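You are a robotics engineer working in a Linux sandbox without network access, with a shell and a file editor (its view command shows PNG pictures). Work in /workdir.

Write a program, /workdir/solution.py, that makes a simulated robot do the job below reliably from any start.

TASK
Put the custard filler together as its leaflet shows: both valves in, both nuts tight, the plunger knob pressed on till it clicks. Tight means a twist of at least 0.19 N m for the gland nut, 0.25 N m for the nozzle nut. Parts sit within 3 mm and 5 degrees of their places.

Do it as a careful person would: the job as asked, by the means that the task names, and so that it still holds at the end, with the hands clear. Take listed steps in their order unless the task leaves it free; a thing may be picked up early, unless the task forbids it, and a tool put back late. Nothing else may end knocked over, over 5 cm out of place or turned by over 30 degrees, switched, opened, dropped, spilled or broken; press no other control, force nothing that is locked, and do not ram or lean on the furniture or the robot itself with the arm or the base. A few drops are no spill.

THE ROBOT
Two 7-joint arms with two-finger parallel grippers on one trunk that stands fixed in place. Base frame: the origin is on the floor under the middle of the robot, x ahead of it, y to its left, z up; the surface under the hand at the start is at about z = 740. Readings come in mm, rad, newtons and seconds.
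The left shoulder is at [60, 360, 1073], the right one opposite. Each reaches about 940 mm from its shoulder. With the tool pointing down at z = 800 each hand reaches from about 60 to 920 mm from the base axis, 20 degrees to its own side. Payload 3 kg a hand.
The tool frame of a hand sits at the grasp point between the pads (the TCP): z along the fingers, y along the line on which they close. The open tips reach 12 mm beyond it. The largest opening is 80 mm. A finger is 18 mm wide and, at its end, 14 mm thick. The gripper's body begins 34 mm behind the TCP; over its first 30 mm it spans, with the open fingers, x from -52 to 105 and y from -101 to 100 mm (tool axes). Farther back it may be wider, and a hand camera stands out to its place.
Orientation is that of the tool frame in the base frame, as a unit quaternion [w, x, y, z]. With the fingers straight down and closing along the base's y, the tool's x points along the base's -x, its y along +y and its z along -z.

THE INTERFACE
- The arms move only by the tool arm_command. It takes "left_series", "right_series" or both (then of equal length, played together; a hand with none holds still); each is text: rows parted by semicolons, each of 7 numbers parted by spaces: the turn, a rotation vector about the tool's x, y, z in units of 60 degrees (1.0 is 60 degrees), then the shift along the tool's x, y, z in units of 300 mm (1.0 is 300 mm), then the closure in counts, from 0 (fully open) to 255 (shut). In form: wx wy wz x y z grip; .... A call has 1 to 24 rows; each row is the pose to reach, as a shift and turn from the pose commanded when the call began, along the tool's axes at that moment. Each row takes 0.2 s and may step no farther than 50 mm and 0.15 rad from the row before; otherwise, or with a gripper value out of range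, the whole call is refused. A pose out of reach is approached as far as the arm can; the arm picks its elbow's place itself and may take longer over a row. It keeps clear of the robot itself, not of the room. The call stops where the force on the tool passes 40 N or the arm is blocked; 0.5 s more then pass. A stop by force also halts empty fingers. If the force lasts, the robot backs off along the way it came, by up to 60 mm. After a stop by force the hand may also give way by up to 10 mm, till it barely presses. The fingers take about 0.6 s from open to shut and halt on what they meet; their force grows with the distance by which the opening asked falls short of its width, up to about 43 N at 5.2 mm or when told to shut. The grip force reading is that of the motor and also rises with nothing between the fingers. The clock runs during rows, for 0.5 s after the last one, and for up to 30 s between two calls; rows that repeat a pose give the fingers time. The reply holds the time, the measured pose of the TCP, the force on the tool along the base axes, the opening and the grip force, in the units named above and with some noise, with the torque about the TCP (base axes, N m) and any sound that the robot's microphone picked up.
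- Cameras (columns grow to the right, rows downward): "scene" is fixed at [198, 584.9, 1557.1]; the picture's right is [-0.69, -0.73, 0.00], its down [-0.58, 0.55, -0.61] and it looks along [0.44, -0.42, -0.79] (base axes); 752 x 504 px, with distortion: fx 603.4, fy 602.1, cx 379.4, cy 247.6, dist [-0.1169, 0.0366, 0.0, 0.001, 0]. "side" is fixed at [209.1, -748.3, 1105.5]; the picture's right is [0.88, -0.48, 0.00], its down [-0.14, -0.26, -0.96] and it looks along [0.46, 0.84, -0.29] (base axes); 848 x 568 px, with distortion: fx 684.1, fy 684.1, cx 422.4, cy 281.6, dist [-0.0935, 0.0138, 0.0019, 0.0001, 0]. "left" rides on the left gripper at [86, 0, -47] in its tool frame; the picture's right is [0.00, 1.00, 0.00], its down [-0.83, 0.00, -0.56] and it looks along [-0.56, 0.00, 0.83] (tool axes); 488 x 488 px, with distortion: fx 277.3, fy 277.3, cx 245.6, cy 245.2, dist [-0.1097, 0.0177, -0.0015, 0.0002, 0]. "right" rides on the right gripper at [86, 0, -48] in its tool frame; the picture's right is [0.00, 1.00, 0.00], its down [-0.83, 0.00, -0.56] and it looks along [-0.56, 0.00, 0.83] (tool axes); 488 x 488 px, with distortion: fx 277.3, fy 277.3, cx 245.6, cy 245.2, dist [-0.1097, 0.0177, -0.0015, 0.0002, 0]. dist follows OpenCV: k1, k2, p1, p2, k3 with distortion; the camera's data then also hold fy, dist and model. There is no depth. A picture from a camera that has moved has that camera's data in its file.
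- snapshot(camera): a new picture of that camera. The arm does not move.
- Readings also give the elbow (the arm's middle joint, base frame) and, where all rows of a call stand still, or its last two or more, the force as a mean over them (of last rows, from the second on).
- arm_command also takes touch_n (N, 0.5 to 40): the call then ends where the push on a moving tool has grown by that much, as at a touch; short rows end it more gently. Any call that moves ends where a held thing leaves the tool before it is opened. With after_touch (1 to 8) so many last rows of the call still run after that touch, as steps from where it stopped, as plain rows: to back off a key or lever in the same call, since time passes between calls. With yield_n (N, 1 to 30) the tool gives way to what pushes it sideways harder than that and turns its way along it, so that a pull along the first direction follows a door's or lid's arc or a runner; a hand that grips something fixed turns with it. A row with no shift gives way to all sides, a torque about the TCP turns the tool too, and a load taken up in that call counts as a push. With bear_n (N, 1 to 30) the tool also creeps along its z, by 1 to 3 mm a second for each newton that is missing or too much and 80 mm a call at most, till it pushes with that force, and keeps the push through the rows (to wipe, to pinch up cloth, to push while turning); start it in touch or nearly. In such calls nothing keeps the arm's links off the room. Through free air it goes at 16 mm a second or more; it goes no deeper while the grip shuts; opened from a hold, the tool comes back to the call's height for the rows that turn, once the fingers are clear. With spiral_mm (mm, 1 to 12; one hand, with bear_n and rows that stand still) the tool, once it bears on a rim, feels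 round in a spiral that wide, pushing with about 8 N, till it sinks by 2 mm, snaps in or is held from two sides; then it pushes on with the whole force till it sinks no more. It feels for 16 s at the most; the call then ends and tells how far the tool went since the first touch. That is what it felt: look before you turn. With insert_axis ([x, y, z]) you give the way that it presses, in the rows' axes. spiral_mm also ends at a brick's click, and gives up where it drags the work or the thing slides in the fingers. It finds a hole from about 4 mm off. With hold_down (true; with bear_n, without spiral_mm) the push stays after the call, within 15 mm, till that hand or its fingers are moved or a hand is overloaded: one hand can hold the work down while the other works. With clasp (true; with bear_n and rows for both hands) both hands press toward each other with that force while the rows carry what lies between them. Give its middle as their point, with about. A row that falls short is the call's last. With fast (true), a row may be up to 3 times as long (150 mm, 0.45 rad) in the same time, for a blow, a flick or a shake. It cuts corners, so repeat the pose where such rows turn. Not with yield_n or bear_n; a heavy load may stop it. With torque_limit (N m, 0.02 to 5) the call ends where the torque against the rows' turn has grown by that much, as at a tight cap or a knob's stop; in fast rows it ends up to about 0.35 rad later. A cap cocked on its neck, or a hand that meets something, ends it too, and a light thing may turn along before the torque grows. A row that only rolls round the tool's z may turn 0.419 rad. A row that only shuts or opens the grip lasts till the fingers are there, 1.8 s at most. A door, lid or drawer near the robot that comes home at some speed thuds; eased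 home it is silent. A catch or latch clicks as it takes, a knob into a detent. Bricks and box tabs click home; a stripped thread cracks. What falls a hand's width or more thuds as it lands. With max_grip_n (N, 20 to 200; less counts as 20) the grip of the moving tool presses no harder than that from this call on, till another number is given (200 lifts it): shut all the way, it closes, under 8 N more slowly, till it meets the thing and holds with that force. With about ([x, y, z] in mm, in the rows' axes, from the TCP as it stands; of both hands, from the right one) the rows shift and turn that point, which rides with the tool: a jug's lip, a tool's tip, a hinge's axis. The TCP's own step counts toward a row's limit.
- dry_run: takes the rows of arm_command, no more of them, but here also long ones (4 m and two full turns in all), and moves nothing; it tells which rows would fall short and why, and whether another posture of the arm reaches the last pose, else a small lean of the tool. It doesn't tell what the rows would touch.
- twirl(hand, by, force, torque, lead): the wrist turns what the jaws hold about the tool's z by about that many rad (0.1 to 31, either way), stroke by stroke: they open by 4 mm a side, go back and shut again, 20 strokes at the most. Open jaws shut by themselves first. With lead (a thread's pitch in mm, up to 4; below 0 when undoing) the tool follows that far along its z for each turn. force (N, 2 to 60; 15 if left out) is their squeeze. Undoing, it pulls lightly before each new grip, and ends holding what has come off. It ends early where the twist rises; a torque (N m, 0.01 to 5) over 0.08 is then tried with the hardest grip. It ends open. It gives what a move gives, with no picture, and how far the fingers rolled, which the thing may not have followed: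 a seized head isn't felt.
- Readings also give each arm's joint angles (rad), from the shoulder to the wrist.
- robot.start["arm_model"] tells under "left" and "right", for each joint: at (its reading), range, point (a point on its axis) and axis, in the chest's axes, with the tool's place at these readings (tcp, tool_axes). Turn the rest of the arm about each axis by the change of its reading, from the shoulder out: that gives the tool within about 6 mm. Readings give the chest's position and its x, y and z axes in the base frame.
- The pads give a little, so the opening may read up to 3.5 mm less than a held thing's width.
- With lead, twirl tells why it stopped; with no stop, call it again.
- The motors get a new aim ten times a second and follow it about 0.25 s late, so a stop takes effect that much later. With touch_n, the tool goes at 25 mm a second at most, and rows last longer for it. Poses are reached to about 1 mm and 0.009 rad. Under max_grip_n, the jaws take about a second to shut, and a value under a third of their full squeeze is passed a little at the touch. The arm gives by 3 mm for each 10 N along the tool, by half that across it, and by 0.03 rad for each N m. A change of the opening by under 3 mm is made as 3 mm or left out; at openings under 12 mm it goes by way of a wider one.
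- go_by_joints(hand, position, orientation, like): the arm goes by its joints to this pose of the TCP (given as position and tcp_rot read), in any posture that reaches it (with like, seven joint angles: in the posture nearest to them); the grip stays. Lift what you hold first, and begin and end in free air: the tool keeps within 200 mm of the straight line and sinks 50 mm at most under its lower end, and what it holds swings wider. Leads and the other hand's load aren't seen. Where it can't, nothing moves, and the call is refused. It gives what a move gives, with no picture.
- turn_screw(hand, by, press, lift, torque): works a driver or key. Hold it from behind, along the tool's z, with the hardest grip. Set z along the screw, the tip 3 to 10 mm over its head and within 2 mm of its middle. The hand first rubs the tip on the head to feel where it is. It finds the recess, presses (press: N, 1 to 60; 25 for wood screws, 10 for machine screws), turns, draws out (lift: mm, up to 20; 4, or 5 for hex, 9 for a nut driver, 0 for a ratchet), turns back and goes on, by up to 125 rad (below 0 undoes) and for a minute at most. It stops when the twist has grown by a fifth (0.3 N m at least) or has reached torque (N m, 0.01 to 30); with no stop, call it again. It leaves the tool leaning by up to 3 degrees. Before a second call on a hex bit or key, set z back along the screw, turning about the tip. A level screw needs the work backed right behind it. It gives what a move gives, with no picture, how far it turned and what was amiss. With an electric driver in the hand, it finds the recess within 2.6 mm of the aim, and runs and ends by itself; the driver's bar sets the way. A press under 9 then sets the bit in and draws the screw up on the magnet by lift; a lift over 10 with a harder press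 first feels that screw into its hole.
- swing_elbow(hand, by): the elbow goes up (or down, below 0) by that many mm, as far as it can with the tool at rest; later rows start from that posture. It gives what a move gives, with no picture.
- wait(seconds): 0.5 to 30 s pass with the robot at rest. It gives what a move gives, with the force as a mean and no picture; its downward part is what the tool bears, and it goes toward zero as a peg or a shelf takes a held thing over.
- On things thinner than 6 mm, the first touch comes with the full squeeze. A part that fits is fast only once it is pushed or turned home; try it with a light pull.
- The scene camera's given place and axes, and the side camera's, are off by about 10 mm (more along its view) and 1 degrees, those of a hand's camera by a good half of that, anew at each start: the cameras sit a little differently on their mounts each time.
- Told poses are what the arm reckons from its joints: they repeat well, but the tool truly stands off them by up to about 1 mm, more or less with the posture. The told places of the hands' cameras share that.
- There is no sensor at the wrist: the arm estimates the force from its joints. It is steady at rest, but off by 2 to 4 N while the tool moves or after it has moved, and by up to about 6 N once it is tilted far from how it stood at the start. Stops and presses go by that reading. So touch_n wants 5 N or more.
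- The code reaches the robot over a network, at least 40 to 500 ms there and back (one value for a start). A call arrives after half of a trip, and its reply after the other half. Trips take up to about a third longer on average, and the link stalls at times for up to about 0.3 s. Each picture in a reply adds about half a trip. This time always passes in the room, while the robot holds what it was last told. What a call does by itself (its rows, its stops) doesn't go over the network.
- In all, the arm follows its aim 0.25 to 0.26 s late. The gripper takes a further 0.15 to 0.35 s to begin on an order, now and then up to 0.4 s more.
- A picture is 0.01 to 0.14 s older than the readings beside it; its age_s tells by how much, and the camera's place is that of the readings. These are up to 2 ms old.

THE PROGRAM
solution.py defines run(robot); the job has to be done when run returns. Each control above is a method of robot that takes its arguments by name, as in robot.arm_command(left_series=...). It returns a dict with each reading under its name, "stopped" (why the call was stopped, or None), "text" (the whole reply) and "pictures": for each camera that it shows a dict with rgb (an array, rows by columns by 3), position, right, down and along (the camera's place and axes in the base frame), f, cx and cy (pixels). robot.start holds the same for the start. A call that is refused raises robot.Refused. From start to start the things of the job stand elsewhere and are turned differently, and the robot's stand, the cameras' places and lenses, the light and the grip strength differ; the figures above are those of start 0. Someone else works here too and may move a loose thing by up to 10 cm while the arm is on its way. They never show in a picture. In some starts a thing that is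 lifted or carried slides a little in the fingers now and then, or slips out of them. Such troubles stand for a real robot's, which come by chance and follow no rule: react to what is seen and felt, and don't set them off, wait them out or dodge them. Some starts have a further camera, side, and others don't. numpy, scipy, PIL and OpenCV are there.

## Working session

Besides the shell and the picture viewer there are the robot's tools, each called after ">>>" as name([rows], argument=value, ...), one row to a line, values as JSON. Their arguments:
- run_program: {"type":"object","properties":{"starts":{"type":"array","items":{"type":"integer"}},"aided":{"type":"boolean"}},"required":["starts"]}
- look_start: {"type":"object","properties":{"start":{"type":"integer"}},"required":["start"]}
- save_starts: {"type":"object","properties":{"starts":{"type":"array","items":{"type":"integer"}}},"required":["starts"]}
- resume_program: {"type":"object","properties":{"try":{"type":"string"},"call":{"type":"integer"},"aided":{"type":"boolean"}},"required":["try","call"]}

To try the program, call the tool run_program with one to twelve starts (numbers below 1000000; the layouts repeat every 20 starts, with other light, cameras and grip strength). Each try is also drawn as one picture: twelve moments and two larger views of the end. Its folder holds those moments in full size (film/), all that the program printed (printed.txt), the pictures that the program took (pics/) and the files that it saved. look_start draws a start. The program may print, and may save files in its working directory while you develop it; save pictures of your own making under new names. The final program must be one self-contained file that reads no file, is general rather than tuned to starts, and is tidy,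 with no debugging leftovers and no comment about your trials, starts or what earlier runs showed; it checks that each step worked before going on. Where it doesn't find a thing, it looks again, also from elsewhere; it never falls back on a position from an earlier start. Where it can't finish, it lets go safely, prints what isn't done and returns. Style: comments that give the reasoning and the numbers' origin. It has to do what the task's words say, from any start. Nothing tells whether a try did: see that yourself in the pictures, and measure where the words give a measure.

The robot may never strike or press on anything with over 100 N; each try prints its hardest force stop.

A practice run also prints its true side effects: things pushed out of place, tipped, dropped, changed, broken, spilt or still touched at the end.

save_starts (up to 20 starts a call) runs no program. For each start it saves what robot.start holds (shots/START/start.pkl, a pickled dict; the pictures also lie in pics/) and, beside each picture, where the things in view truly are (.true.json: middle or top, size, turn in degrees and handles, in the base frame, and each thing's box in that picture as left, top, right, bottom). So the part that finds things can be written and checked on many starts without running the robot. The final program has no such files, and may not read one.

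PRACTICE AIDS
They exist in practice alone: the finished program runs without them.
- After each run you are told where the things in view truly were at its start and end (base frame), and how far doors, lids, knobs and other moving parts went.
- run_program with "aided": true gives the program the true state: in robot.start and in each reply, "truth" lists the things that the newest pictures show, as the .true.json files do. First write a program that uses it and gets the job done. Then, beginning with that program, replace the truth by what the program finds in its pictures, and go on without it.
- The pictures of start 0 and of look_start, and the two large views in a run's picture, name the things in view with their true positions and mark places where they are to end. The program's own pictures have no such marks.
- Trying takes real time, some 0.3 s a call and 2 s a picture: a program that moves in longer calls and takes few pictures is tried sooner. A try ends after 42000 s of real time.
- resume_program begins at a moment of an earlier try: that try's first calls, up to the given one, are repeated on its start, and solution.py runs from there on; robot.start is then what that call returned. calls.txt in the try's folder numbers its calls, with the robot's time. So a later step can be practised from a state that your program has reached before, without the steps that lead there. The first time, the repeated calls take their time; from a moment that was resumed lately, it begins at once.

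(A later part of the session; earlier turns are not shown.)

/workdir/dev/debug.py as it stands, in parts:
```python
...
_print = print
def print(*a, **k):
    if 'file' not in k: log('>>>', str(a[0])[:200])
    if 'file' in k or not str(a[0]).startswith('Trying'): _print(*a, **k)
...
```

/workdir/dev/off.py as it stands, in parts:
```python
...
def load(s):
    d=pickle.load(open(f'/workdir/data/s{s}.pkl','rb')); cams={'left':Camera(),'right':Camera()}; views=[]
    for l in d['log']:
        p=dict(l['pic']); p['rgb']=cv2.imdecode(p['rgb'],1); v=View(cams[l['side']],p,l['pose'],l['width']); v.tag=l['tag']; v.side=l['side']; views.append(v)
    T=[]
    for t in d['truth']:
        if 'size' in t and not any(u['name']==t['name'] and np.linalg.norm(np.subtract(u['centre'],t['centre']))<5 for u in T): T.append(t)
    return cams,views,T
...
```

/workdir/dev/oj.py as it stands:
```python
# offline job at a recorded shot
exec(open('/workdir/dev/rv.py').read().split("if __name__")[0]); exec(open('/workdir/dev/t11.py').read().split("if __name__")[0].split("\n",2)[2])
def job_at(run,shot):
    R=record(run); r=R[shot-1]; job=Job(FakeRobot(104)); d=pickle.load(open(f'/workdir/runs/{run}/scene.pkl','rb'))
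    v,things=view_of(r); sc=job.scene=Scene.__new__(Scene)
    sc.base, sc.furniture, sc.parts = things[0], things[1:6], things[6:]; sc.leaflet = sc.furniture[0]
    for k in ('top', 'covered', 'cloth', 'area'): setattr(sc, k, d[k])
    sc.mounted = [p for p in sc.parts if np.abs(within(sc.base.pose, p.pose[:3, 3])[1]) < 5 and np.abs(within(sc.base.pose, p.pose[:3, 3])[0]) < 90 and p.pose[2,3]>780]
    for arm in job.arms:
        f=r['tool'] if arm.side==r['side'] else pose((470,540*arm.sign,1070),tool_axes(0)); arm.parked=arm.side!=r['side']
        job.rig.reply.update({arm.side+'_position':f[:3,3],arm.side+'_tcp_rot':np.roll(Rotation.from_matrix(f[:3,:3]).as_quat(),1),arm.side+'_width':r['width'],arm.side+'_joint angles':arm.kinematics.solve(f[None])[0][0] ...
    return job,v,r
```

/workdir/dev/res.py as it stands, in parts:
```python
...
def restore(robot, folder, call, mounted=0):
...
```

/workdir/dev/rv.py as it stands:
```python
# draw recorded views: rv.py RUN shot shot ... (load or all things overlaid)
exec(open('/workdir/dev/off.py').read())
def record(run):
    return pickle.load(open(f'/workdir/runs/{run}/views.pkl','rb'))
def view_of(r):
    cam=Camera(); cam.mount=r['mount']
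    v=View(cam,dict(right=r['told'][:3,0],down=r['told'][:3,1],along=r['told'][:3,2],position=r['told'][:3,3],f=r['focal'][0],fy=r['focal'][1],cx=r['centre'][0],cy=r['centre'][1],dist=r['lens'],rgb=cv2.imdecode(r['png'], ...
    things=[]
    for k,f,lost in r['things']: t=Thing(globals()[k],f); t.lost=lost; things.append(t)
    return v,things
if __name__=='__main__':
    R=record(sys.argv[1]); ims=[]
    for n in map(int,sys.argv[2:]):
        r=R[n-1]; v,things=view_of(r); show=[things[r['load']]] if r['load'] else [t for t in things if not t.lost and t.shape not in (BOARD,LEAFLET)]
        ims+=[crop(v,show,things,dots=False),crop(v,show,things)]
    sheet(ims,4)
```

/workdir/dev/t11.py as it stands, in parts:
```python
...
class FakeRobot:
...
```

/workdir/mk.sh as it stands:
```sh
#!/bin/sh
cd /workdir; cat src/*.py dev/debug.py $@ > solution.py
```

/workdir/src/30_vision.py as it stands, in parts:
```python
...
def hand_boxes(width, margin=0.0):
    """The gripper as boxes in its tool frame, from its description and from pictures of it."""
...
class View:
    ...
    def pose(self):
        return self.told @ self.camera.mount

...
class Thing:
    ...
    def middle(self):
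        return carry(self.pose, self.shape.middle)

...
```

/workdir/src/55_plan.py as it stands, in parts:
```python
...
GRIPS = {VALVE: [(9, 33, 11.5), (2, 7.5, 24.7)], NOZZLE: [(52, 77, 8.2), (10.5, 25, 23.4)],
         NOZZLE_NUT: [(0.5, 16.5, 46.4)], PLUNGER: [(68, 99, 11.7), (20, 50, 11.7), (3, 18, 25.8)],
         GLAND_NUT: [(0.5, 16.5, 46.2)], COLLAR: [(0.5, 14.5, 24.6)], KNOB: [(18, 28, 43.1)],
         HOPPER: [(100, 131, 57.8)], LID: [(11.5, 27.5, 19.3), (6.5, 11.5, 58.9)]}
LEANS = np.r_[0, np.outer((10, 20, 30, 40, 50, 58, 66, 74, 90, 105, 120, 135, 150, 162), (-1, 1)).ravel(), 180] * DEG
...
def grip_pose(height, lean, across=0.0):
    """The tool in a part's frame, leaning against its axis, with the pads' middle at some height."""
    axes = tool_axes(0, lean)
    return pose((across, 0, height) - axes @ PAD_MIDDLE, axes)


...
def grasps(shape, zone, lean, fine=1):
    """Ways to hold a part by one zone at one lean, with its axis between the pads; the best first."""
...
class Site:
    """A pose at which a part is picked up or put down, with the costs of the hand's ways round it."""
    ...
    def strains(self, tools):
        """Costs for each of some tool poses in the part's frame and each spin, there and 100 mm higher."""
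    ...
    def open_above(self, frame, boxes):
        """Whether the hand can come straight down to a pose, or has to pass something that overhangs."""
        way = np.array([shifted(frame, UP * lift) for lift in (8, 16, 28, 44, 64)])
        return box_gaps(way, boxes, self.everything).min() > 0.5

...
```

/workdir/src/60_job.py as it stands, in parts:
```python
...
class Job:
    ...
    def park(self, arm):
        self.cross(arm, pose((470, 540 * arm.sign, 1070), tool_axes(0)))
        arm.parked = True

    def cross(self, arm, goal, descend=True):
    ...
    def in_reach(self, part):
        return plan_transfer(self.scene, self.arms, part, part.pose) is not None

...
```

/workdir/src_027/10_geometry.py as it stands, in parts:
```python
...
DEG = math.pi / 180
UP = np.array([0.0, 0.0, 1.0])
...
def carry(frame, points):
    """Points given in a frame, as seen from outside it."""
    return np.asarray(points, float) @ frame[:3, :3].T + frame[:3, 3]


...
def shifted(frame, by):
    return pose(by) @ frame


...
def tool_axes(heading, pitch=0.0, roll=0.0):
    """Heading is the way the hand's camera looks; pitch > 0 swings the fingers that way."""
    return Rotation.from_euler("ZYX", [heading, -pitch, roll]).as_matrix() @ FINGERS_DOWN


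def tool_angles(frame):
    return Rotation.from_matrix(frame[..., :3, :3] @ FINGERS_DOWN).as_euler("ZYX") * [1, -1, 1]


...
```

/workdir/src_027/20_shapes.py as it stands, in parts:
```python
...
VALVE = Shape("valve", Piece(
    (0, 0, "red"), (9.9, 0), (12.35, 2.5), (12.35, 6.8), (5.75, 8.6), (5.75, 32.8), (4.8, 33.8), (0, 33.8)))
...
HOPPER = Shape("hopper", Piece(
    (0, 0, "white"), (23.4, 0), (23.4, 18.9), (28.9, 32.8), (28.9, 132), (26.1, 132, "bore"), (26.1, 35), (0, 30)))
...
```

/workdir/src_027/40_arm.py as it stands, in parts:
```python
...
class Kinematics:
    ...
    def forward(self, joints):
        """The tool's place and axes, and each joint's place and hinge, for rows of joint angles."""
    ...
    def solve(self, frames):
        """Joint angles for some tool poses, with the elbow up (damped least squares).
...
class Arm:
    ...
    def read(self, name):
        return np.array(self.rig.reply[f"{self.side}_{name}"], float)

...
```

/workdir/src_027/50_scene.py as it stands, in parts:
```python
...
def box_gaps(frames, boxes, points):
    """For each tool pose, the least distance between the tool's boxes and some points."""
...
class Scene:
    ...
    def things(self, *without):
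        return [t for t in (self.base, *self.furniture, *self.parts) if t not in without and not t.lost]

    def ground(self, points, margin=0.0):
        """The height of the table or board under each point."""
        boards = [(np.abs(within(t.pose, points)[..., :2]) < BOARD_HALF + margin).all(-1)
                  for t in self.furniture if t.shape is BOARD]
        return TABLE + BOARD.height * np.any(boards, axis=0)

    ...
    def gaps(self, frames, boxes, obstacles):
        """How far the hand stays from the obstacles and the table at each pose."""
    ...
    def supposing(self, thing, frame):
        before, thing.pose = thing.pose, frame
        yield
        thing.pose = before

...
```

```bash
cd /workdir && export OPENBLAS_NUM_THREADS=1 && python brief.py 033; cat > dev/t29.py <<'E'
exec(open('/workdir/dev/t11.py').read().split("if __name__")[0])
job=Job(FakeRobot(104)); K={a.side:a.kinematics for a in job.arms}
for run in sys.argv[1:]:
    J=pickle.load(open(f'/workdir/runs/{run}/joints.pkl','rb')); last={}
    for n,side,j,p,q,e in J:
        f=pose(p,Rotation.from_quat(np.roll(q,-1)).as_matrix()); m,s=K[side].solve(f[None]); pts=K[side].forward(m)[2][0]; tp=K[side].forward(np.array([j]))[2][0]
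        d=np.linalg.norm(pts[3]-tp[3])
        if abs(d-last.get(side,0))>35:
            last[side]=d; print(n,side[0],np.round(p).astype(int),(tool_angles(f)/DEG).round().astype(int),'true',np.round(j,1),'mine',m[0].round(1),'elbow off %.0f dz %.0f'%(d,tp[3][2]-pts[3][2]))
E
python dev/t29.py 033_start402 | cut -c1-170
```

```text
== 033_start402 1672.7 end cpu 127
hunt:noz0.58 hunt:noz0.6 | valve l0 s0.1 p-0.3 | valve l-105 DOWN FIND(valve) <valve 14.2 0.0d 0.09> | valve l58 s-0.4d9 !!call 259 left row 4: the force on the tool passed its limit  p-0.3 | nozzle r0 s1.3 | nozzle nut r-40 s0.9 T71 T141 T221 T274 T329 T409 T558 T636 T792 T864 T943 T1007 T1066 T1093 T1095 | plunger r0 s-0.1 | gland nut l0 [1025.3 gland nut is not where it was.] FIND(gland) <gland nut 15.5 0.2d 0.10> | gland nut l0 s-0.7 T1084 T1085 | collar r66 s0.1d3 | knob r0 s1.0 !!call 753 right row 2: the force on the tool passed its limit p0.3 | hopper l0 s0.2 | lid l0 s0.1 [1672.7 The custard filler is put together.]
== 033_start414  615.2 end cpu 113
hunt:val0.46 hunt:val0.74 hunt:noz0.56 hunt:noz0.6 | valve r0 s-0.8 p-0.0 [354.1 no grasp takes valve to its place.] FIND(valve) <valve 0.0 0.1d 0.00> [386.6 no grasp takes valve to its place.] FIND(valve) <valve 0.0 0.1d 0.00> [413.8 no grasp takes valve to its place.] FIND(valve) <valve 0.0 0.1d 0.00> [440.9 no grasp takes valve to its place.] FIND(valve) <valve 0.0 0.1d 0.00> [469.2 no grasp takes valve to its place.] FIND(valve) <valve 0.0 0.1d 0.00> [496.2 no grasp takes valve to its place.] FIND(valve) <valve 0.0 0.1d 0.00> [523.6 no grasp takes valve to its place.] FIND(valve) <valve 0.0 0.1d 0.00> [551.1 no grasp takes valve to its place.] FIND(valve) <valve 0.0 0.1d 0.00> [578.4 no grasp takes valve to its place.] FIND(valve) <valve 0.0 0.1d 0.00>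 [607.1 Giving up: no grasp takes valve to its place.] [615.2 Not done: valve, nozzle, nozzle nut, plunger, gland nut, collar, knob,]
34 l [ 469  540 1069] [0 0 0] true [ 0.  -0.3 -0.4  2.4 -0.1  1.  -0.3] mine [-0.4 -0.3  0.   2.4  0.   1.  -0.4] elbow off 44 dz -3
68 r [538  10 942] [-135    3    0] true [ 0.2  0.4  0.5  1.9 -0.2  0.9 -3.1] mine [ 0.7  0.3 -0.   1.9 -0.   0.9 -3.3] elbow off 45 dz -4
77 l [ 447  -28 1068] [0 3 0] true [ 0.4 -0.   0.4  2.1 -0.   1.   0.8] mine [ 0.8 -0.  -0.   2.1 -0.   1.   0.8] elbow off 2 dz 0
82 l [523 -48 943] [-159    3    0] true [ 0.1  0.4  0.7  1.9 -0.3  0.9 -1.9] mine [ 0.7  0.4  0.   1.9  0.1  0.9 -2.1] elbow off 68 dz -10
90 l [ 513   25 1070] [-105    3    0] true [ 0.1  0.   0.6  2.   0.   1.  -1.2] mine [ 0.6  0.   0.   2.   0.1  1.1 -1.2] elbow off 7 dz -0
94 r [ 554 -327 1068] [90  3  0] true [-0.2 -0.2  0.2  2.2  0.1  1.  -1.6] mine [ 0.  -0.1  0.   2.2  0.1  1.  -1.5] elbow off 10 dz -0
104 r [ 614 -249  946] [-165    3    0] true [-0.4  0.3  0.6  2.1 -0.2  0.9 -3.1] mine [ 0.2  0.2 -0.   2.1 -0.   0.9 -3.2] elbow off 45 dz -4
113 l [ 491 -259 1068] [-51   0   0] true [ 0.6  0.8  0.7  1.  -0.5  1.5  0.3] mine [ 1.   0.7 -0.   1.  -0.   1.4  0.1] elbow off 53 dz -15
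128 l [577 -56 903] [-41   0   0] true [ 0.1  0.7  0.7  1.7 -0.5  0.9  0.3] mine [ 0.7  0.5  0.   1.7  0.   0.9 -0. ] elbow off 94 dz -20
163 l [602 -79 962] [-159    3    0] true [-0.1  0.9  1.   1.5 -0.7  1.2 -1.7] mine [ 0.7  0.6  0.   1.5  0.   1.1 -2.1] elbow off 135 dz -48
171 l [591  88 962] [52 -1  0] true [-0.   0.3  0.5  2.  -0.2  0.9  1.5] mine [0.5 0.3 0.  2.  0.  0.9 1.4] elbow off 42 dz -3
187 l [672  44 891] [-90  -1   0] true [-0.   0.7  0.6  1.6 -0.5  1.  -0.8] mine [ 0.5  0.6 -0.   1.6 -0.   0.9 -1.1] elbow off 90 dz -19
200 l [645  56 946] [  0 -12   0] true [ 0.1  0.6  0.4  1.5 -0.2  1.2  0.6] mine [0.4 0.6 0.  1.5 0.1 1.2 0.4] elbow off 50 dz -6
203 l [689  50 946] [-159  -12    0] true [-0.1  0.7  0.8  1.7 -0.8  1.  -1.8] mine [ 0.5  0.5 -0.1  1.7 -0.2  0.8 -2.2] elbow off 107 dz -24
211 l [674  76 947] [ 34 -36   0] true [0.  0.8 0.4 1.2 0.2 1.5 0.9] mine [0.2 0.8 0.1 1.2 0.4 1.6 0.8] elbow off 31 dz -5
229 l [426  10 945] [-107   58    0] true [-1.   1.1  1.4  2.5 -0.3  0.3 -1.4] mine [ 0.4  0.1  0.1  2.4  1.4  1.  -2.4] elbow off 333 dz -181
237 l [425  11 835] [-107   58    0] true [-0.8  1.2  1.1  2.5 -0.3  0.2 -1.5] mine [ 0.   0.5  0.5  2.4  1.4  0.8 -2.6] elbow off 296 dz -187
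245 l [425  10 942] [-107   58    0] true [-1.   1.1  1.4  2.5 -0.3  0.4 -1.3] mine [ 0.4  0.1  0.1  2.4  1.4  1.  -2.4] elbow off 337 dz -186
247 l [423  -2 942] [-49   0   0] true [-0.3  0.2  1.1  2.3 -0.3  0.7  0.1] mine [ 0.8  0.1 -0.   2.3 -0.   0.7 -0.1] elbow off 52 dz -4
250 l [423   0 854] [-49   0   0] true [-0.1  0.4  0.8  2.3 -0.6  0.6  0.3] mine [ 0.8  0.3  0.   2.4  0.   0.5 -0.1] elbow off 102 dz -17
263 l [423   0 962] [-49   0   1] true [-0.3  0.1  1.1  2.3 -0.1  0.8  0. ] mine [ 0.8  0.  -0.   2.3 -0.   0.8 -0.1] elbow off 25 dz -1
265 l [475 -30 962] [157   3   0] true [-0.4  0.7  1.3  2.  -0.7  1.1 -2.3] mine [ 0.7  0.2  0.   2.1  0.   0.9 -2.8] elbow off 175 dz -56
270 l [396 -21 962] [-50   3   0] true [-0.4  0.   1.2  2.4 -0.   0.7  0. ] mine [ 0.9  0.  -0.   2.4 -0.   0.7 -0. ] elbow off 8 dz -0
272 l [362 -16 962] [15  3  0] true [-0.4 -0.2  1.3  2.4  0.2  0.7  1.1] mine [ 0.9 -0.  -0.   2.4 -0.1  0.7  1.2] elbow off 52 dz -4
275 l [439  61 961] [-105    3    0] true [-0.2 -0.1  0.8  2.4  0.1  0.7 -1.3] mine [ 0.6 -0.   0.   2.4  0.1  0.7 -1.2] elbow off 13 dz -0
278 l [ 438   62 1070] [-105    3    0] true [-0.2 -0.3  0.8  2.3  0.3  1.1 -1.4] mine [ 0.6 -0.2  0.   2.3  0.1  1.  -1.2] elbow off 61 dz -6
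286 r [ 553 -265  856] [11  0  0] true [-0.6  0.4  0.8  2.4 -0.5  0.6  0.3] mine [ 0.2  0.2  0.   2.4  0.   0.5 -0. ] elbow off 83 dz -11
294 r [ 553 -265  938] [11  0  0] true [-0.8  0.1  1.   2.4 -0.2  0.7  0.1] mine [ 0.2  0.1 -0.   2.4 -0.   0.7  0. ] elbow off 29 dz -1
296 r [422   0 939] [45  0  0] true [-0.4  0.2  1.2  2.3 -0.3  0.7  0.2] mine [0.8 0.1 0.  2.3 0.  0.7 0. ] elbow off 64 dz -7
303 r [423   0 876] [44  0  0] true [-0.2  0.4  1.   2.3 -0.5  0.6  0.4] mine [0.8 0.2 0.  2.4 0.  0.6 0. ] elbow off 100 dz -16
309 r [423   0 959] [44  1  0] true [-0.4  0.1  1.2  2.3 -0.2  0.8  0.1] mine [0.8 0.  0.  2.3 0.  0.8 0. ] elbow off 37 dz -2
324 r [ 500 -393  960] [  1 -40   0] true [-2.2 -0.5  2.1  2.   0.2  1.6 -0.3] mine [-0.   0.2 -0.   2.  -0.   1.6 -0.1] elbow off 103 dz -20
328 r [ 500 -392  805] [  1 -40   0] true [-2.4 -0.8  2.3  2.   0.4  1.3 -0.4] mine [-0.   0.5 -0.   2.  -0.   1.3 -0. ] elbow off 147 dz -40
338 r [422   3 945] [101 -40   0] true [-1.5 -0.4  2.4  2.  -0.3  1.3 -0.8] mine [ 1.1  0.3 -0.1  2.  -0.5  1.4 -0.6] elbow off 59 dz -9
362 r [423   5 819] [ 87 -44   0] true [-1.6 -0.8  2.5  1.8  0.   1.3 -0.7] mine [ 1.   0.7 -0.1  1.8 -0.3  1.4 -0.4] elbow off 94 dz -23
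466 r [418   1 883] [156 -44   0] true [-1.  -0.5  2.   2.4 -0.6  0.4 -1.1] mine [ 1.2  0.2 -0.2  2.4 -1.2  0.8 -0.8] elbow off 136 dz -35
468 r [417   1 966] [156 -44   0] true [-0.7 -0.3  1.6  2.4 -0.7  0.7 -1.2] mine [ 1.1  0.  -0.2  2.4 -1.1  0.9 -1. ] elbow off 98 dz -16
475 r [360  17 966] [-15   3   0] true [-0.6 -0.6  1.5  2.4  0.7  0.9  0.7] mine [ 0.9 -0.1 -0.   2.4 -0.1  0.7  1.2] elbow off 180 dz -51
478 r [422 -63 966] [90  3  0] true [-0.4 -0.2  1.   2.5  0.3  0.7 -1.1] mine [ 0.7 -0.1  0.   2.5  0.1  0.7 -0.9] elbow off 51 dz -4
481 r [448 223 966] [59  0  0] true [ 0.4  0.7  0.8  1.5 -0.5  1.1  0.3] mine [ 1.   0.6 -0.   1.5 -0.   1.  -0. ] elbow off 95 dz -23
494 r [500 -28 991] [40  0  0] true [-0.2  0.2  0.9  2.2 -0.2  0.9  0.1] mine [ 0.6  0.1  0.   2.2  0.   0.9 -0. ] elbow off 36 dz -2
502 r [500 -28 892] [39  0  0] true [-0.1  0.4  0.8  2.2 -0.4  0.7  0.2] mine [ 0.6  0.3  0.   2.2  0.   0.6 -0. ] elbow off 80 dz -11
517 r [471 -11 956] [-30   3   0] true [-0.   0.2  0.7  2.2 -0.2  0.8  1.4] mine [ 0.7  0.1 -0.   2.2 -0.1  0.8  1.3] elbow off 34 dz -2
520 r [508 -11 956] [130   3   0] true [-0.4  0.5  1.2  2.1 -0.5  0.9 -1.3] mine [ 0.6  0.2  0.   2.1  0.1  0.8 -1.7] elbow off 122 dz -27
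522 r [527 -12 956] [-150    3    0] true [-0.5  0.7  1.3  2.  -0.8  1.1 -2.5] mine [ 0.6  0.3  0.   2.   0.   0.9 -3. ] elbow off 185 dz -64
529 r [ 470 -540 1070] [0 0 0] true [-2.5  0.5  2.2  2.4 -0.5  1.1 -0. ] mine [-0.4 -0.3  0.   2.4  0.   1.  -0.4] elbow off 143 dz -31
535 l [666 180 842] [-15   0   0] true [-0.3  0.7  0.6  1.9 -0.5  0.8  0.4] mine [0.3 0.6 0.  1.9 0.  0.7 0. ] elbow off 97 dz -19
544 l [687 181 945] [-158  -12    0] true [-0.6  0.7  1.   1.9 -0.9  0.9 -1.9] mine [ 0.4  0.4 -0.1  1.9 -0.2  0.7 -2.3] elbow off 148 dz -41
549 l [658 207 946] [-75 -12   0] true [-0.4  0.6  0.8  1.8 -0.6  1.2 -0.6] mine [ 0.3  0.4 -0.1  1.8 -0.2  1.  -0.9] elbow off 104 dz -21
588 l [499 -28 862] [160   0   0] true [-0.3  0.9  1.2  2.  -1.   1.  -2.1] mine [ 0.7  0.4 -0.   2.1 -0.   0.6 -2.8] elbow off 213 dz -83
590 l [498 -27 862] [-64   0   0] true [-0.1  0.6  0.8  2.1 -0.7  0.8  0. ] mine [ 0.7  0.4  0.   2.1  0.   0.6 -0.4] elbow off 123 dz -27
594 l [498 -28 861] [160   0  -1] true [-0.3  0.9  1.1  2.  -1.   1.  -2.1] mine [ 0.7  0.4 -0.   2.1 -0.   0.6 -2.8] elbow off 212 dz -81
596 l [500 -27 862] [-64   0   0] true [-0.1  0.6  0.8  2.1 -0.7  0.8  0. ] mine [ 0.7  0.4  0.   2.1  0.   0.6 -0.4] elbow off 125 dz -28
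600 l [498 -28 860] [160   0   0] true [-0.3  0.9  1.1  2.  -1.   1.  -2.1] mine [ 0.7  0.4 -0.   2.1 -0.   0.6 -2.8] elbow off 209 dz -79
602 l [499 -28 861] [-64   0   0] true [-0.1  0.6  0.8  2.1 -0.6  0.8  0. ] mine [ 0.7  0.4 -0.   2.1 -0.   0.6 -0.4] elbow off 119 dz -26
611 l [499 -28 860] [160   0   0] true [-0.3  0.9  1.1  2.  -1.   1.  -2.1] mine [ 0.7  0.4 -0.   2.1 -0.   0.6 -2.8] elbow off 209 dz -79
613 l [498 -27 860] [-64   0   0] true [-0.1  0.6  0.8  2.1 -0.6  0.7  0. ] mine [ 0.7  0.4  0.   2.1  0.   0.6 -0.4] elbow off 119 dz -25
617 l [499 -28 859] [161   0   0] true [-0.3  0.9  1.1  2.  -1.   1.  -2.1] mine [ 0.7  0.4 -0.   2.1 -0.   0.6 -2.8] elbow off 208 dz -79
619 l [499 -27 859] [-64   0   0] true [-0.1  0.6  0.8  2.1 -0.6  0.8  0. ] mine [ 0.7  0.4  0.   2.1  0.   0.6 -0.4] elbow off 119 dz -25
623 l [499 -28 858] [160   0   0] true [-0.3  0.9  1.1  2.  -1.   1.  -2.1] mine [ 0.7  0.4 -0.   2.1 -0.   0.6 -2.8] elbow off 208 dz -78
625 l [499 -28 859] [-64   0   0] true [-0.1  0.6  0.8  2.1 -0.7  0.8  0. ] mine [ 0.7  0.4 -0.   2.1 -0.   0.6 -0.4] elbow off 123 dz -27
634 l [499 -28 857] [160   0   0] true [-0.3  0.9  1.1  2.  -1.   1.  -2.1] mine [ 0.7  0.4 -0.   2.1 -0.   0.6 -2.8] elbow off 207 dz -78
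636 l [499 -27 858] [-64   0   0] true [-0.   0.6  0.8  2.1 -0.6  0.7  0. ] mine [ 0.7  0.4  0.   2.1  0.   0.6 -0.4] elbow off 118 dz -25
640 l [500 -28 856] [-173    0    0] true [-0.3  0.8  1.1  2.  -0.9  0.9 -1.7] mine [ 0.7  0.4  0.   2.1  0.   0.6 -2.3] elbow off 188 dz -64
643 l [499 -27 857] [-64   0   0] true [-0.   0.6  0.8  2.1 -0.6  0.7  0. ] mine [ 0.7  0.4  0.   2.1  0.   0.6 -0.4] elbow off 117 dz -25
653 l [466 -27 966] [0 3 0] true [-0.   0.2  0.8  2.2 -0.3  0.8  1. ] mine [ 0.8  0.1 -0.   2.2 -0.   0.8  0.8] elbow off 48 dz -4
656 l [513 -40 967] [-159    3    0] true [-0.3  0.7  1.2  1.9 -0.6  1.1 -1.6] mine [ 0.7  0.3  0.   2.   0.   0.9 -2.1] elbow off 156 dz -48
661 l [508   5 967] [-105    3    0] true [-0.4  0.4  1.2  2.1 -0.4  0.9 -0.9] mine [ 0.6  0.2  0.   2.1  0.1  0.8 -1.2] elbow off 111 dz -22
666 l [ 469  540 1070] [0 0 0] true [-2.3  0.7  2.1  2.4 -0.6  1.2  0.1] mine [-0.4 -0.3  0.   2.4  0.   1.  -0.4] elbow off 189 dz -54
671 r [ 402 -382  955] [ -3 -24   0] true [-2.3  0.3  2.2  2.6 -0.2  1.2  0.2] mine [-0.1 -0.2 -0.   2.6 -0.   1.2 -0. ] elbow off 85 dz -11
672 r [ 402 -382  840] [ -3 -24   0] true [-2.2 -0.2  2.2  2.6  0.2  0.9 -0.2] mine [-0.1  0.1 -0.   2.6 -0.   0.9 -0. ] elbow off 49 dz -4
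673 r [ 402 -382  795] [ -3 -24   0] true [-2.3 -0.4  2.3  2.6  0.4  0.8 -0.3] mine [-0.1  0.2 -0.   2.6 -0.   0.7 -0. ] elbow off 96 dz -14
681 r [ 475 -127  987] [92 42  0] true [-1.4  1.   1.6  2.6 -0.6  0.5 -0.9] mine [ 0.2 -0.1  0.1  2.5  1.1  0.8 -2.1] elbow off 317 dz -152
690 r [504 -33 876] [126  66   0] true [-0.8  1.4  1.3  2.  -0.3  0.9 -1.7] mine [-0.2  0.7  0.6  2.   0.8  1.2 -2.4] elbow off 260 dz -190
697 r [504 -33 993] [126  66   0] true [-0.9  1.3  1.5  2.1 -0.2  1.  -1.5] mine [ 0.   0.4  0.3  2.   1.   1.4 -2.3] elbow off 309 dz -204
699 r [499 -60 992] [90  3  0] true [-0.9  0.3  1.5  2.2 -0.4  0.9 -0.7] mine [ 0.6  0.   0.   2.3  0.1  0.8 -1. ] elbow off 101 dz -17
704 r [470 -11 983] [-30   3   0] true [-0.3  0.1  1.   2.2 -0.2  0.8  1.4] mine [ 0.7  0.1 -0.   2.2 -0.1  0.8  1.3] elbow off 37 dz -2
707 r [508 -11 983] [130   3   0] true [-0.6  0.7  1.4  2.1 -0.7  1.1 -1.1] mine [ 0.6  0.2  0.   2.1  0.1  0.9 -1.7] elbow off 183 dz -60
709 r [527 -11 983] [-150    3    0] true [-0.6  0.9  1.5  1.9 -0.9  1.3 -2.4] mine [ 0.6  0.2  0.   2.   0.   1.  -3. ] elbow off 236 dz -106
712 r [ 602 -267  983] [51  1  0] true [-1.1  0.4  1.3  2.2 -0.5  0.9 -0.4] mine [ 0.2  0.1  0.   2.2  0.   0.8 -0.7] elbow off 115 dz -23
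759 r [ 499  -60 1007] [90  3  0] true [-0.9  0.6  1.6  2.2 -0.6  1.  -0.5] mine [ 0.6  0.   0.   2.2  0.1  0.9 -1. ] elbow off 165 dz -46
762 r [ 470  -11 1007] [-30   3   0] true [-0.5  0.1  1.3  2.2 -0.2  0.9  1.4] mine [ 0.7  0.  -0.   2.2 -0.1  0.9  1.3] elbow off 34 dz -2
765 r [ 508  -11 1007] [130   3   0] true [-0.7  0.8  1.5  2.  -0.8  1.2 -1.1] mine [ 0.6  0.1  0.   2.1  0.1  0.9 -1.7] elbow off 209 dz -78
767 r [ 527  -11 1008] [-150    3    0] true [-0.6  1.   1.6  1.9 -1.   1.4 -2.4] mine [ 0.6  0.2  0.   2.   0.   1.  -3. ] elbow off 254 dz -123
774 r [ 468 -540 1069] [0 0 0] true [-2.3  0.7  2.   2.4 -0.7  1.3  0.1] mine [-0.4 -0.3  0.   2.4  0.   1.  -0.4] elbow off 215 dz -70
776 l [ 614  362 1071] [2 0 0] true [-1.4  0.2  1.5  2.  -0.2  1.1  0.2] mine [-0.   0.  -0.   2.  -0.   1.1  0. ] elbow off 46 dz -4
779 l [613 362 956] [2 0 0] true [-1.1  0.4  1.1  2.2 -0.5  0.9  0.3] mine [-0.   0.2 -0.   2.2 -0.   0.8  0. ] elbow off 101 dz -18
788 l [ 612  361 1053] [2 0 0] true [-1.4  0.2  1.4  2.1 -0.2  1.   0.2] mine [-0.   0.   0.   2.1  0.   1.   0. ] elbow off 56 dz -6
790 l [ 577  -56 1054] [-42   0   0] true [-0.2  0.7  1.1  1.6 -0.6  1.3  0.3] mine [ 0.7  0.4  0.   1.6  0.   1.2 -0.1] elbow off 125 dz -37
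813 l [589 -68 972] [-159    3    0] true [-0.2  1.   1.3  1.5 -0.9  1.3 -1.6] mine [ 0.7  0.5  0.   1.6  0.   1.1 -2.1] elbow off 187 dz -86
824 l [460 444 863] [12  0  0] true [-1.8  0.4  1.4  2.6 -0.8  0.6  0.6] mine [-0.2  0.  -0.   2.7 -0.   0.4  0. ] elbow off 134 dz -27
833 l [457 443 984] [12  0  0] true [-2.2  0.6  2.   2.6 -0.7  1.   0.5] mine [-0.2 -0.3 -0.   2.6 -0.   0.8  0. ] elbow off 178 dz -48
835 l [576 -55 983] [-42   0   0] true [-1.7 -0.6  2.3  1.7  0.5  1.1 -0.4] mine [ 0.7  0.4  0.   1.7  0.   1.  -0.1] elbow off 104 dz -24
862 l [ 411  -21 1046] [0 3 0] true [-0.7 -0.8  1.4  2.2  0.8  1.2  0.3] mine [ 0.8 -0.1 -0.   2.2 -0.   0.9  0.9] elbow off 222 dz -81
867 l [ 517  -50 1037] [-159    3    0] true [-1.5 -0.4  2.1  1.8  0.4  1.2 -2.3] mine [ 0.7  0.2  0.   1.8  0.   1.1 -2.1] elbow off 88 dz -16
872 l [ 506   51 1037] [-105    3    0] true [-1.1 -0.1  1.7  2.2  0.2  1.  -1.4] mine [ 0.6  0.   0.   2.2  0.1  1.  -1.3] elbow off 24 dz -1
877 l [ 468  540 1069] [0 0 0] true [-2.4  0.6  2.1  2.4 -0.6  1.2  0. ] mine [-0.4 -0.3 -0.   2.4 -0.   1.  -0.4] elbow off 172 dz -44
```

```bash
cd /workdir && grep -A12 "seated valve" runs/033_start414/log.txt | head -30 | cut -c1-200; head -8 runs/033_start414/log.txt | cut -c1-220; grep -B1 -A6 "PICK valve call.*lean -150" runs/031_start414/log.txt | cut -c1-220
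```

```text
 354.1    seated valve [ 0.   0.2 -0.5] tilt 0.6 match 0.73 [32, 31, 30]
 354.1 >>> Trying again: no grasp takes the valve to its place.
 354.1 FIND_AGAIN valve call 207
 386.6    seated valve [ 0.  0. -0.] tilt 0.1 match 0.00 []
 386.6    guess [912.3 539.2 750.6] 0.79
 386.6   found [912.3 539.2 750.6] tilt 104 err [-0.7  0.2  0.6] tilt 104.0/104
 386.6 >>> Trying again: no grasp takes the valve to its place.
 386.6 FIND_AGAIN valve call 228
 413.8    seated valve [ 0.  0. -0.] tilt 0.1 match 0.00 []
 413.8    guess [912.2 539.1 750.6] 0.8
 413.8   found [912.2 539.1 750.6] tilt 104 err [-0.8  0.1  0.6] tilt 104.0/104
 413.8 >>> Trying again: no grasp takes the valve to its place.
 413.8 FIND_AGAIN valve call 245
 440.9    seated valve [ 0.  0. -0.] tilt 0.1 match 0.00 []
 440.9    guess [912.1 539.1 750.7] 0.8
 440.9   found [912.1 539.1 750.7] tilt 104 err [-0.9  0.1  0.7] tilt 104.0/104
 440.9 >>> Trying again: no grasp takes the valve to its place.
 440.9 FIND_AGAIN valve call 262
 469.2    seated valve [ 0.  0. -0.] tilt 0.1 match 0.00 []
 469.2    guess [912.2 539.3 751.1] 0.79
 469.2   found [912.2 539.3 751.1] tilt 104 err [-0.8  0.3  1.1] tilt 104.0/104
 469.2 >>> Trying again: no grasp takes the valve to its place.
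 469.2 FIND_AGAIN valve call 281
 496.2    seated valve [ 0.  0. -0.] tilt 0.1 match 0.00 []
 496.2    guess [912.2 539.3 750.6] 0.79
 496.2   found [912.2 539.3 750.6] tilt 104 err [-0.8  0.3  0.6] tilt 104.0/104
 496.2 >>> Trying again: no grasp takes the valve to its place.
 496.2 FIND_AGAIN valve call 298
 523.6    seated valve [ 0.  0. -0.] tilt 0.1 match 0.00 []
 523.6    guess [912.  539.2 750.5] 0.8
 117.5    hunt valve [912.4 539.8 751.2] 0.46
 167.4    hunt valve [912.3 539.2 750.8] 0.74
 167.4    hunt nozzle [ 825.6 -158.7  790.4] 0.56
 229.6    hunt nozzle [ 825.7 -158.6  790.4] 0.6
 229.6 stock cpu 77 base 0.80 lid 0.77 knob 0.84 nozzle nut 0.87 collar 0.85 valve 0.81 valve 0.74 hopper 0.81 gland nut 0.78 plunger 0.71 nozzle 0.60
 229.6 PICK valve call 136 right lean 0 cost 4.4 at [ 718.1 -202.7  767.1] tilt 0 tool [12.5  0.   0. ] grip [ 0.   0.  37.6]
 247.3   follow #25 valve moved [-0. -0. -0.] share 1.00 match 0.67 err [1.1 1.3 0.1] tilt 0.0/0
 254.4   follow #26 valve moved [ 0.  -0.2  0. ] share 1.00 match 0.70 err [1.1 1.2 0.1] tilt 0.0/0
 428.4   found [616.5  52.7 807.3] tilt 0 err [0.5 0.7 1.3] tilt 0.0/0
 428.4 PICK valve call 244 left lean -150 cost 9.4 at [912.2 539.1 750.7] tilt 104 tool [177.6 -46.    0. ] grip [ 7.  0. -0.]
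 446.8   follow #39 valve moved [-0.  0.  0.] share 1.00 match 0.64 err [-0.8  0.1  0.7] tilt 104.0/104
 454.4   follow #40 valve moved [-0.1 -0.1  0. ] share 1.00 match 0.66 err [-1.   0.   0.8] tilt 104.0/104
 462.2   gripped width 23.5 force 30.8
 462.2 SET_DOWN  call 256
 468.2   load #41 moved [-0.  0. -0.] turn -0.0 match 0.72 err [ 0.3 -0.8  1.6] tilt 104.1/104
 481.9   bear 3.6:2/3 3.6:7/2 3.6:2/2
```

```bash
cd /workdir && export OPENBLAS_NUM_THREADS=1 && cat > dev/t30.py <<'E'
exec(open('/workdir/dev/oj.py').read())
job,v,r=job_at('033_start414',37); sc=job.scene
part=max((p for p in sc.parts if p.shape is VALVE),key=lambda p:p.middle[1]); part.lost=False
print(part.middle,part.axis,[(p.shape.name,p.middle.round()) for p in sc.parts if np.linalg.norm(p.middle-part.middle)<260], 'ground',sc.ground(part.middle), 'low',carry(part.pose,VALVE.hull)[:,2].min())
def table(tag):
    print(tag); arm=job.arms[0]; site=Site(sc,arm,part,part.pose)
    for zone in GRIPS[VALVE]:
        for lean in sorted(LEANS):
            ways=grasps(VALVE,zone,lean); st=site.strains([grip_pose((zone[0]+zone[1])/2,lean)])[0]
            if not np.isfinite(st).any(): continue
            res=[]
            for w in ways:
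                fr=site.frames[np.isfinite(st)]@w.pose; g=sc.gaps(fr,hand_boxes(w.width+9,1),site.obstacles)
                res.append((round(float(g.max()),1),site.open_above(fr[g.argmax()],hand_boxes(w.width+9,1))))
            fr=site.frames[st.argmin()]@grip_pose(10,lean)
            print(' ',zone,round(lean/DEG),(tool_angles(fr)/DEG).round(),'strain %.1f'%st.min(),len(ways),max(res) if res else None)
table('as is')
h=[p for p in sc.parts if p.shape is HOPPER][0]
with sc.supposing(h,shifted(h.pose,-UP*500)): table('no hopper'); print(job.in_reach(part))
E
python dev/t30.py
```

```text
[912.3  539.17 750.6 ] [ 0.97 -0.04 -0.24] [('lid', array([781., 589., 764.])), ('valve', array([912., 539., 751.])), ('hopper', array([737., 458., 817.])), ('gland nut', array([830., 411., 759.]))] ground 740.0 low 741.0894643127432
as is
no hopper
  (9, 33, 11.5) 150 [-2. 46. -0.] strain 1.7 0 None
  (2, 7.5, 24.7) -162 [134. -46. -45.] strain 3.5 81 (-35.7, np.False_)
  (2, 7.5, 24.7) -150 [178. -46.   0.] strain 2.1 77 (3.4, np.False_)
  (2, 7.5, 24.7) -135 [155. -25. -32.] strain 1.7 76 (-0.4, np.False_)
  (2, 7.5, 24.7) 135 [-2. 31. -0.] strain 1.1 76 (-7.3, np.False_)
  (2, 7.5, 24.7) 150 [-2. 46. -0.] strain 0.9 77 (-37.2, np.False_)
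  (2, 7.5, 24.7) 162 [-2. 58. -0.] strain 1.8 81 (-58.9, np.False_)
False
```

```bash
cd /workdir && cat > dev/r402.py <<'E'

def run(robot):
    job = restore(robot, '033_start402', 774); out = []
    def show(tag, arm):
        j, s = arm.kinematics.solve(arm.pose[None])
        _print(tag, 't %.1f' % job.rig.reply['clock'], arm.pose[:3, 3], tool_angles(arm.pose) / DEG, 'joints', arm.read('joint angles'), 'mine', j[0], 'elbow', arm.read('elbow'), arm.kinematics.forward(j)[2][0, 3])
    def joints(arm, frame):
        j = arm.kinematics.solve(frame[None])[0][0]
        try:
            job.rig.reply = job.rig.robot.go_by_joints(hand=arm.side, position=frame[:3, 3].tolist(), orientation=np.roll(Rotation.from_matrix(frame[:3, :3]).as_quat(), 1).tolist(), like=j.tolist())
            _print(job.rig.reply['text'][:300].split('clock')[0]); arm.aim = arm.pose
        except robot.Refused as e: _print('refused', e)
    def swing(arm, by):
        try:
            job.rig.reply = job.rig.robot.swing_elbow(hand=arm.side, by=by); _print(job.rig.reply['text'][:300].split('clock')[0]); arm.aim = arm.pose
        except robot.Refused as e: _print('refused', e)
    left, right = job.arms
    show('R', right); joints(right, right.pose); show('R in place', right)
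    show('L', left)
    f = pose((620, 360, 1130), tool_axes(0)); job.cross(left, f); show('L neutral', left); joints(left, f); show('L unwound', left)
    f = pose((426, 10, 1060), tool_axes(-107 * DEG, 58 * DEG)); job.cross(left, f); show('L lean', left); swing(left, 100); show('L +100', left); swing(left, 300); show('L +300', left)
    f = pose((650, 60, 1060), tool_axes(-159 * DEG, 0)); job.cross(left, f); show('L far', left); swing(left, 20); show('L +20', left); swing(left, 200); show('L +200', left); swing(left, 50); show('L +50', left)
    job.park(left); show('L park', left)
    job.cross(right, pose((620, -160, 1000), tool_axes(0))); show('R', right)
    def shot(a, b):
        p = job.rig.robot.snapshot(camera=a.side)['pictures'][a.side]
        out.append(dict(pic=dict(p), a=a.side, tools=[x.pose for x in job.arms], joints=[x.read('joint angles') for x in job.arms], width=a.width, mount=a.camera.mount))
    p = job.rig.robot.snapshot(camera='scene')['pictures']['scene']; out.append(dict(pic=dict(p), joints=[x.read('joint angles') for x in job.arms]))
    job.park(right); job.cross(left, pose((620, 160, 1000), tool_axes(0)))
    p = job.rig.robot.snapshot(camera='scene')['pictures']['scene']; out.append(dict(pic=dict(p), joints=[x.read('joint angles') for x in job.arms]))
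    pickle.dump(out, open('wrist.pkl', 'wb'))
E
./mk.sh dev/res.py dev/r402.py
```

```text
(no output)
```

>>> resume_program(try="033_start402", call=774)

```text
start 402: the program ran to its end; ended at 1557 s after 37 calls; force stops 2, the hardest at 41 N; side effects: none; picture: runs/034_start402/film.png
truly, at the start (base frame, mm): filler pump base middle [500.0, -28.0, 796.0], turned 160.0 degrees; poppet valve middle [587.0, 89.0, 750.0], turned 166.0 degrees; poppet valve middle [495.0, -260.0, 767.0], turned -90.0 degrees; pump plunger middle [446.0, 222.0, 800.0], turned 157.0 degrees; dose collar middle [397.0, -382.0, 753.0], turned 89.0 degrees; filling nozzle middle [554.0, -265.0, 789.0], turned -52.0 degrees; custard hopper middle [613.0, 361.0, 816.0], turned 128.0 degrees; hopper lid middle [459.0, 443.0, 764.0], turned -174.0 degrees; gland nut middle [666.0, 179.0, 748.0], turned 118.0 degrees; plunger knob middle [630.0, -360.0, 766.0], turned -90.0 degrees; nozzle nut middle [499.0, -393.0, 758.0], turned 23.0 degrees; hopper board middle [532.0, 308.0, 755.0], turned -108.0 degrees; nozzle board middle [555.0, -330.0, 747.0], turned -90.0 degrees; filler leaflet middle [870.0, 173.0, 873.0], turned -84.0 degrees
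truly, at the end (base frame, mm): filler pump base middle [499.0, -28.0, 796.0], turned 160.0 degrees; poppet valve middle [422.0, 0.0, 805.0], turned 151.0 degrees; poppet valve middle [576.0, -55.0, 805.0], turned -83.0 degrees; pump plunger middle [499.0, -28.0, 838.0], turned 137.0 degrees; dose collar middle [499.0, -28.0, 866.0], turned 126.0 degrees; filling nozzle middle [422.0, 0.0, 843.0], turned -19.0 degrees; custard hopper middle [613.0, 361.0, 816.0], turned 128.0 degrees; hopper lid middle [459.0, 443.0, 764.0], turned -174.0 degrees; gland nut middle [499.0, -28.0, 850.0], turned 113.0 degrees; plunger knob middle [499.0, -28.0, 890.0], turned -48.0 degrees; nozzle nut middle [422.0, 0.0, 809.0], turned 116.0 degrees; filler leaflet middle [870.0, 173.0, 873.0], turned -84.0 degrees; hopper board middle [532.0, 308.0, 755.0], turned -108.0 degrees; checked napkin middle [675.0, -644.0, 758.0], its own corners [[712.0, -611.0, 741.0], [771.0, -702.0, 741.0], [687.0, -741.0, 741.0], [545.0, -535.0, 741.0]], 28% lying open; nozzle board middle [555.0, -330.0, 747.0], turned -90.0 degrees
0.3] joints [-0.4 -0.3 -0.   2.4  0.   1.  -0.4] mine [-0.4 -0.3  0.   2.4  0.   1.  -0.4] elbow [  47.  -354.9 1399.1] [  47.2 -354.1 1399.2]
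L t 1502.9 [ 469.9  539.7 1071. ] [-0.2 -0.1 -0. ] joints [-2.3  0.7  2.1  2.4 -0.6  1.2  0.1] mine [-0.4 -0.3 -0.   2.4 -0.   1.  -0.4] elbow [  -4.   530.1 1343.9] [  47.3  354.8 1399.2]
L neutral t 1507.5 [ 620.6  360.3 1130.4] [-0.1 -0.   0.1] joints [-1.8 -0.   1.8  1.9  0.   1.2 -0. ] mine [ 0.   0.  -0.   1.9 -0.   1.2 -0. ] elbow [ 143.   356.1 1388.9] [ 143.2  360.2 1388.7]

L unwound t 1511.3 [ 619.7  360.1 1129.3] [-0.1 -0.1  0.1] joints [-1.8 -0.   1.8  1.9  0.   1.2 -0. ] mine [ 0.   0.  -0.   1.9 -0.   1.2 -0. ] elbow [ 143.   359.1 1388.9] [ 142.8  360.2 1388.8]
L lean t 1520.5 [ 427.     9.3 1060.1] [-106.9   58.1    0.1] joints [-1.1  1.2  1.7  2.5 -0.5  0.6 -1. ] mine [ 0.4 -0.1  0.1  2.4  1.2  1.1 -2.1] elbow [ 271.   585.1 1180.8] [  94.8  337.3 1396.8]

L +100 t 1522.2 [ 427.1    9.5 1060.2] [-106.9   58.1    0.1] joints [-1.1  0.9  1.8  2.5  0.2  0.5 -1.5] mine [ 0.4 -0.1  0.1  2.4  1.2  1.1 -2.1] elbow [ 231.2  544.1 1281.9] [  94.7  337.3 1396.8]

L +300 t 1524.2 [ 427.2    9.5 1059.6] [-106.9   58.2    0.2] joints [-1.5  0.3  2.1  2.4  1.1  0.9 -2. ] mine [ 0.4 -0.1  0.1  2.4  1.2  1.1 -2.1] elbow [ 133.8  406.1 1388. ] [  94.9  337.3 1396.8]
L far t 1528.5 [ 650.3   59.5 1060.7] [-159.   -0.    0.] joints [-1.8 -0.6  2.   1.6  0.6  1.3 -2.6] mine [ 0.5  0.4 -0.   1.6  0.   1.2 -2.3] elbow [ 184.1  168.2 1305.9] [ 227.9  274.7 1339.6]

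L +20 t 1529.9 [ 650.3   59.9 1060.4] [-159.    -0.    -0.1] joints [-2.  -0.5  2.3  1.6  0.4  1.2 -2.5] mine [ 0.5  0.4 -0.   1.6 -0.   1.2 -2.3] elbow [ 195.   199.  1322.9] [ 228.   274.6 1339.5]

L +200 t 1531.1 [ 650.1   59.5 1060.3] [-159.   -0.    0.] joints [-2.1 -0.5  2.4  1.6  0.3  1.2 -2.5] mine [ 0.5  0.4 -0.   1.6  0.   1.2 -2.3] elbow [ 200.1  212.9 1329.1] [ 227.8  274.7 1339.6]

L +50 t 1532.4 [ 650.4   59.8 1060.9] [-159.   -0.    0.] joints [-2.2 -0.4  2.6  1.6  0.2  1.2 -2.4] mine [ 0.5  0.4 -0.   1.6  0.   1.2 -2.3] elbow [ 208.   231.8 1335. ] [ 227.9  274.8 1339.6]
L park t 1539.6 [ 470.7  540.4 1071.3] [-0.3 -0.1 -0. ] joints [-2.5  0.5  2.2  2.4 -0.5  1.1 -0. ] mine [-0.4 -0.3 -0.   2.4 -0.   1.  -0.4] elbow [   3.8  484.9 1369.1] [  48.1  355.1 1399.2]
R t 1545.1 [ 621.6 -161.3 1001.2] [0.  0.3 0. ] joints [-0.   0.2  0.4  2.  -0.1  0.9  0.4] mine [ 0.3  0.2 -0.   2.  -0.   0.9  0.3] elbow [ 206.1 -332.9 1364. ] [ 198.1 -310.9 1364.7]
```

```bash
cd /workdir && export OPENBLAS_NUM_THREADS=1 && head -5 runs/034_start402/printed.txt | cut -c1-400; cat > dev/t31.py <<'E'
exec(open('/workdir/dev/oj.py').read())
job,v,r=job_at('033_start414',37); sc=job.scene
part=max((p for p in sc.parts if p.shape is VALVE),key=lambda p:p.middle[1]); part.lost=False
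h=[p for p in sc.parts if p.shape is HOPPER][0]; h.pose=shifted(h.pose,-UP*500)
arm=job.arms[0]; site=Site(sc,arm,part,part.pose); zone=GRIPS[VALVE][1]; lean=-150*DEG
st=site.strains([grip_pose(5,lean)])[0]
print('cloth near',(np.linalg.norm(sc.cloth[:,:2]-part.middle[:2],axis=1)<150).sum(), 'leaflet',sc.leaflet.pose[:3,3], sc.leaflet.pose[:3,0])
for w in grasps(VALVE,zone,lean)[:77]:
    fr=site.frames[np.isfinite(st)]@w.pose; B=hand_boxes(w.width+9,1); g=sc.gaps(fr,B,site.obstacles); f=fr[g.argmax()]
    if g.max()>1:
        way=np.array([shifted(f,UP*k) for k in (0,8,16,28,44,64)])
        print(round(w.cost,1),g.round(1),f[:3,3],'own',box_gaps(way,B,carry(part.pose,VALVE.cloud)).round(1),'others',box_gaps(way,B,site.obstacles).round(1))
for t in sc.things(part): print(t.shape.name,box_gaps(way,B,carry(t.pose,t.shape.cloud)).round(1)) if box_gaps(way,B,carry(t.pose,t.shape.cloud)).min()<30 else 0
E
python dev/t31.py
```

```text
R t 1497.9 [ 468.3 -540.3 1068.6] [0.1 0.1 0.5] joints [-2.3  0.7  2.   2.4 -0.7  1.3  0.1] mine [-0.4 -0.3  0.   2.4  0.   1.  -0.4] elbow [  -7.9 -550.  1330. ] [  47.1 -354.  1399.2]

R in place t 1502.9 [ 468.3 -540.1 1068.7] [0.3 0.  0.3] joints [-0.4 -0.3 -0.   2.4  0.   1.  -0.4] mine [-0.4 -0.3  0.   2.4  0.   1.  -0.4] elbow [  47.  -354.9 1399.1] [  47.2 -354.1 1399.2]
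L t 1502.9 [ 469.9  539.7 1071. ] [-0.2 -0.1 -0. ] joints [-2.3  0.7  2.1  2.4 -0.6  1.2  0.1] mine [-0.4 -0.3 -0.   2.4 -0.   1.  -0.4] elbow [  -4.   530.1 1343.9] [  47.3  354.8 1399.2]
L neutral t 1507.5 [ 620.6  360.3 1130.4] [-0.1 -0.   0.1] joints [-1.8 -0.   1.8  1.9  0.   1.2 -0. ] mine [ 0.   0.  -0.   1.9 -0.   1.2 -0. ] elbow [ 143.   356.1 1388.9] [ 143.2  360.2 1388.7]
cloth near 48 leaflet [1036.06  212.69  742.94] [ 0.3  -0.95  0.  ]
3.8 [2.8] [898.36 539.75 761.29] own [ 4.5  4.6  6.7 14.3 28.  30. ] others [ 2.9 10.5  5.3  0.   0.  15.5]
3.8 [2.5] [899.12 539.72 761.1 ] own [ 4.5  4.6  6.7 14.2 27.8 30. ] others [ 2.5 10.2  4.9  0.   0.  15.3]
3.9 [2.] [899.88 539.69 760.91] own [ 4.5  4.5  6.6 14.1 27.7 30. ] others [ 2.  10.   4.5  0.   0.  15. ]
3.9 [3.] [897.59 539.78 761.49] own [ 4.5  4.6  6.7 14.4 28.2 30. ] others [ 3.3 10.8  5.8  0.   0.  15.8]
4.1 [1.8] [900.64 539.66 760.72] own [ 4.5  4.5  6.6 14.1 27.6 30. ] others [ 1.8  9.8  4.2  0.   0.  14.8]
4.2 [3.2] [896.83 539.82 761.68] own [ 4.5  4.5  6.8 14.6 28.4 30. ] others [ 3.8 11.   6.2  0.   0.  16.2]
4.3 [1.6] [901.4  539.63 760.53] own [ 4.5  4.6  6.7 14.1 27.5 30. ] others [ 1.6  9.5  3.8  0.   0.  14.7]
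4.5 [3.4] [896.07 539.85 761.87] own [ 4.5  4.5  7.  14.9 28.6 30. ] others [ 3.5 11.   6.8  0.   0.3 16.6]
4.6 [1.5] [902.16 539.59 760.34] own [ 4.5  4.6  6.7 14.1 27.4 30. ] others [ 1.5  9.1  3.4  0.   0.  14.6]
5.1 [3.3] [895.31 539.88 762.06] own [ 4.5  4.6  7.2 15.2 28.9 30. ] others [ 3.3 11.1  7.4  0.   1.  16.9]
5.1 [1.2] [902.93 539.56 760.15] own [ 4.5  4.7  6.7 14.1 27.3 30. ] others [ 1.2  8.7  3.   0.   0.  14.5]
board [ 1.2  9.2 17.2 29.2 30.  30. ]
lid [11.7 17.  22.5 30.  30.  30. ]
gland nut [17.1 21.5 26.4 30.  30.  30. ]
```

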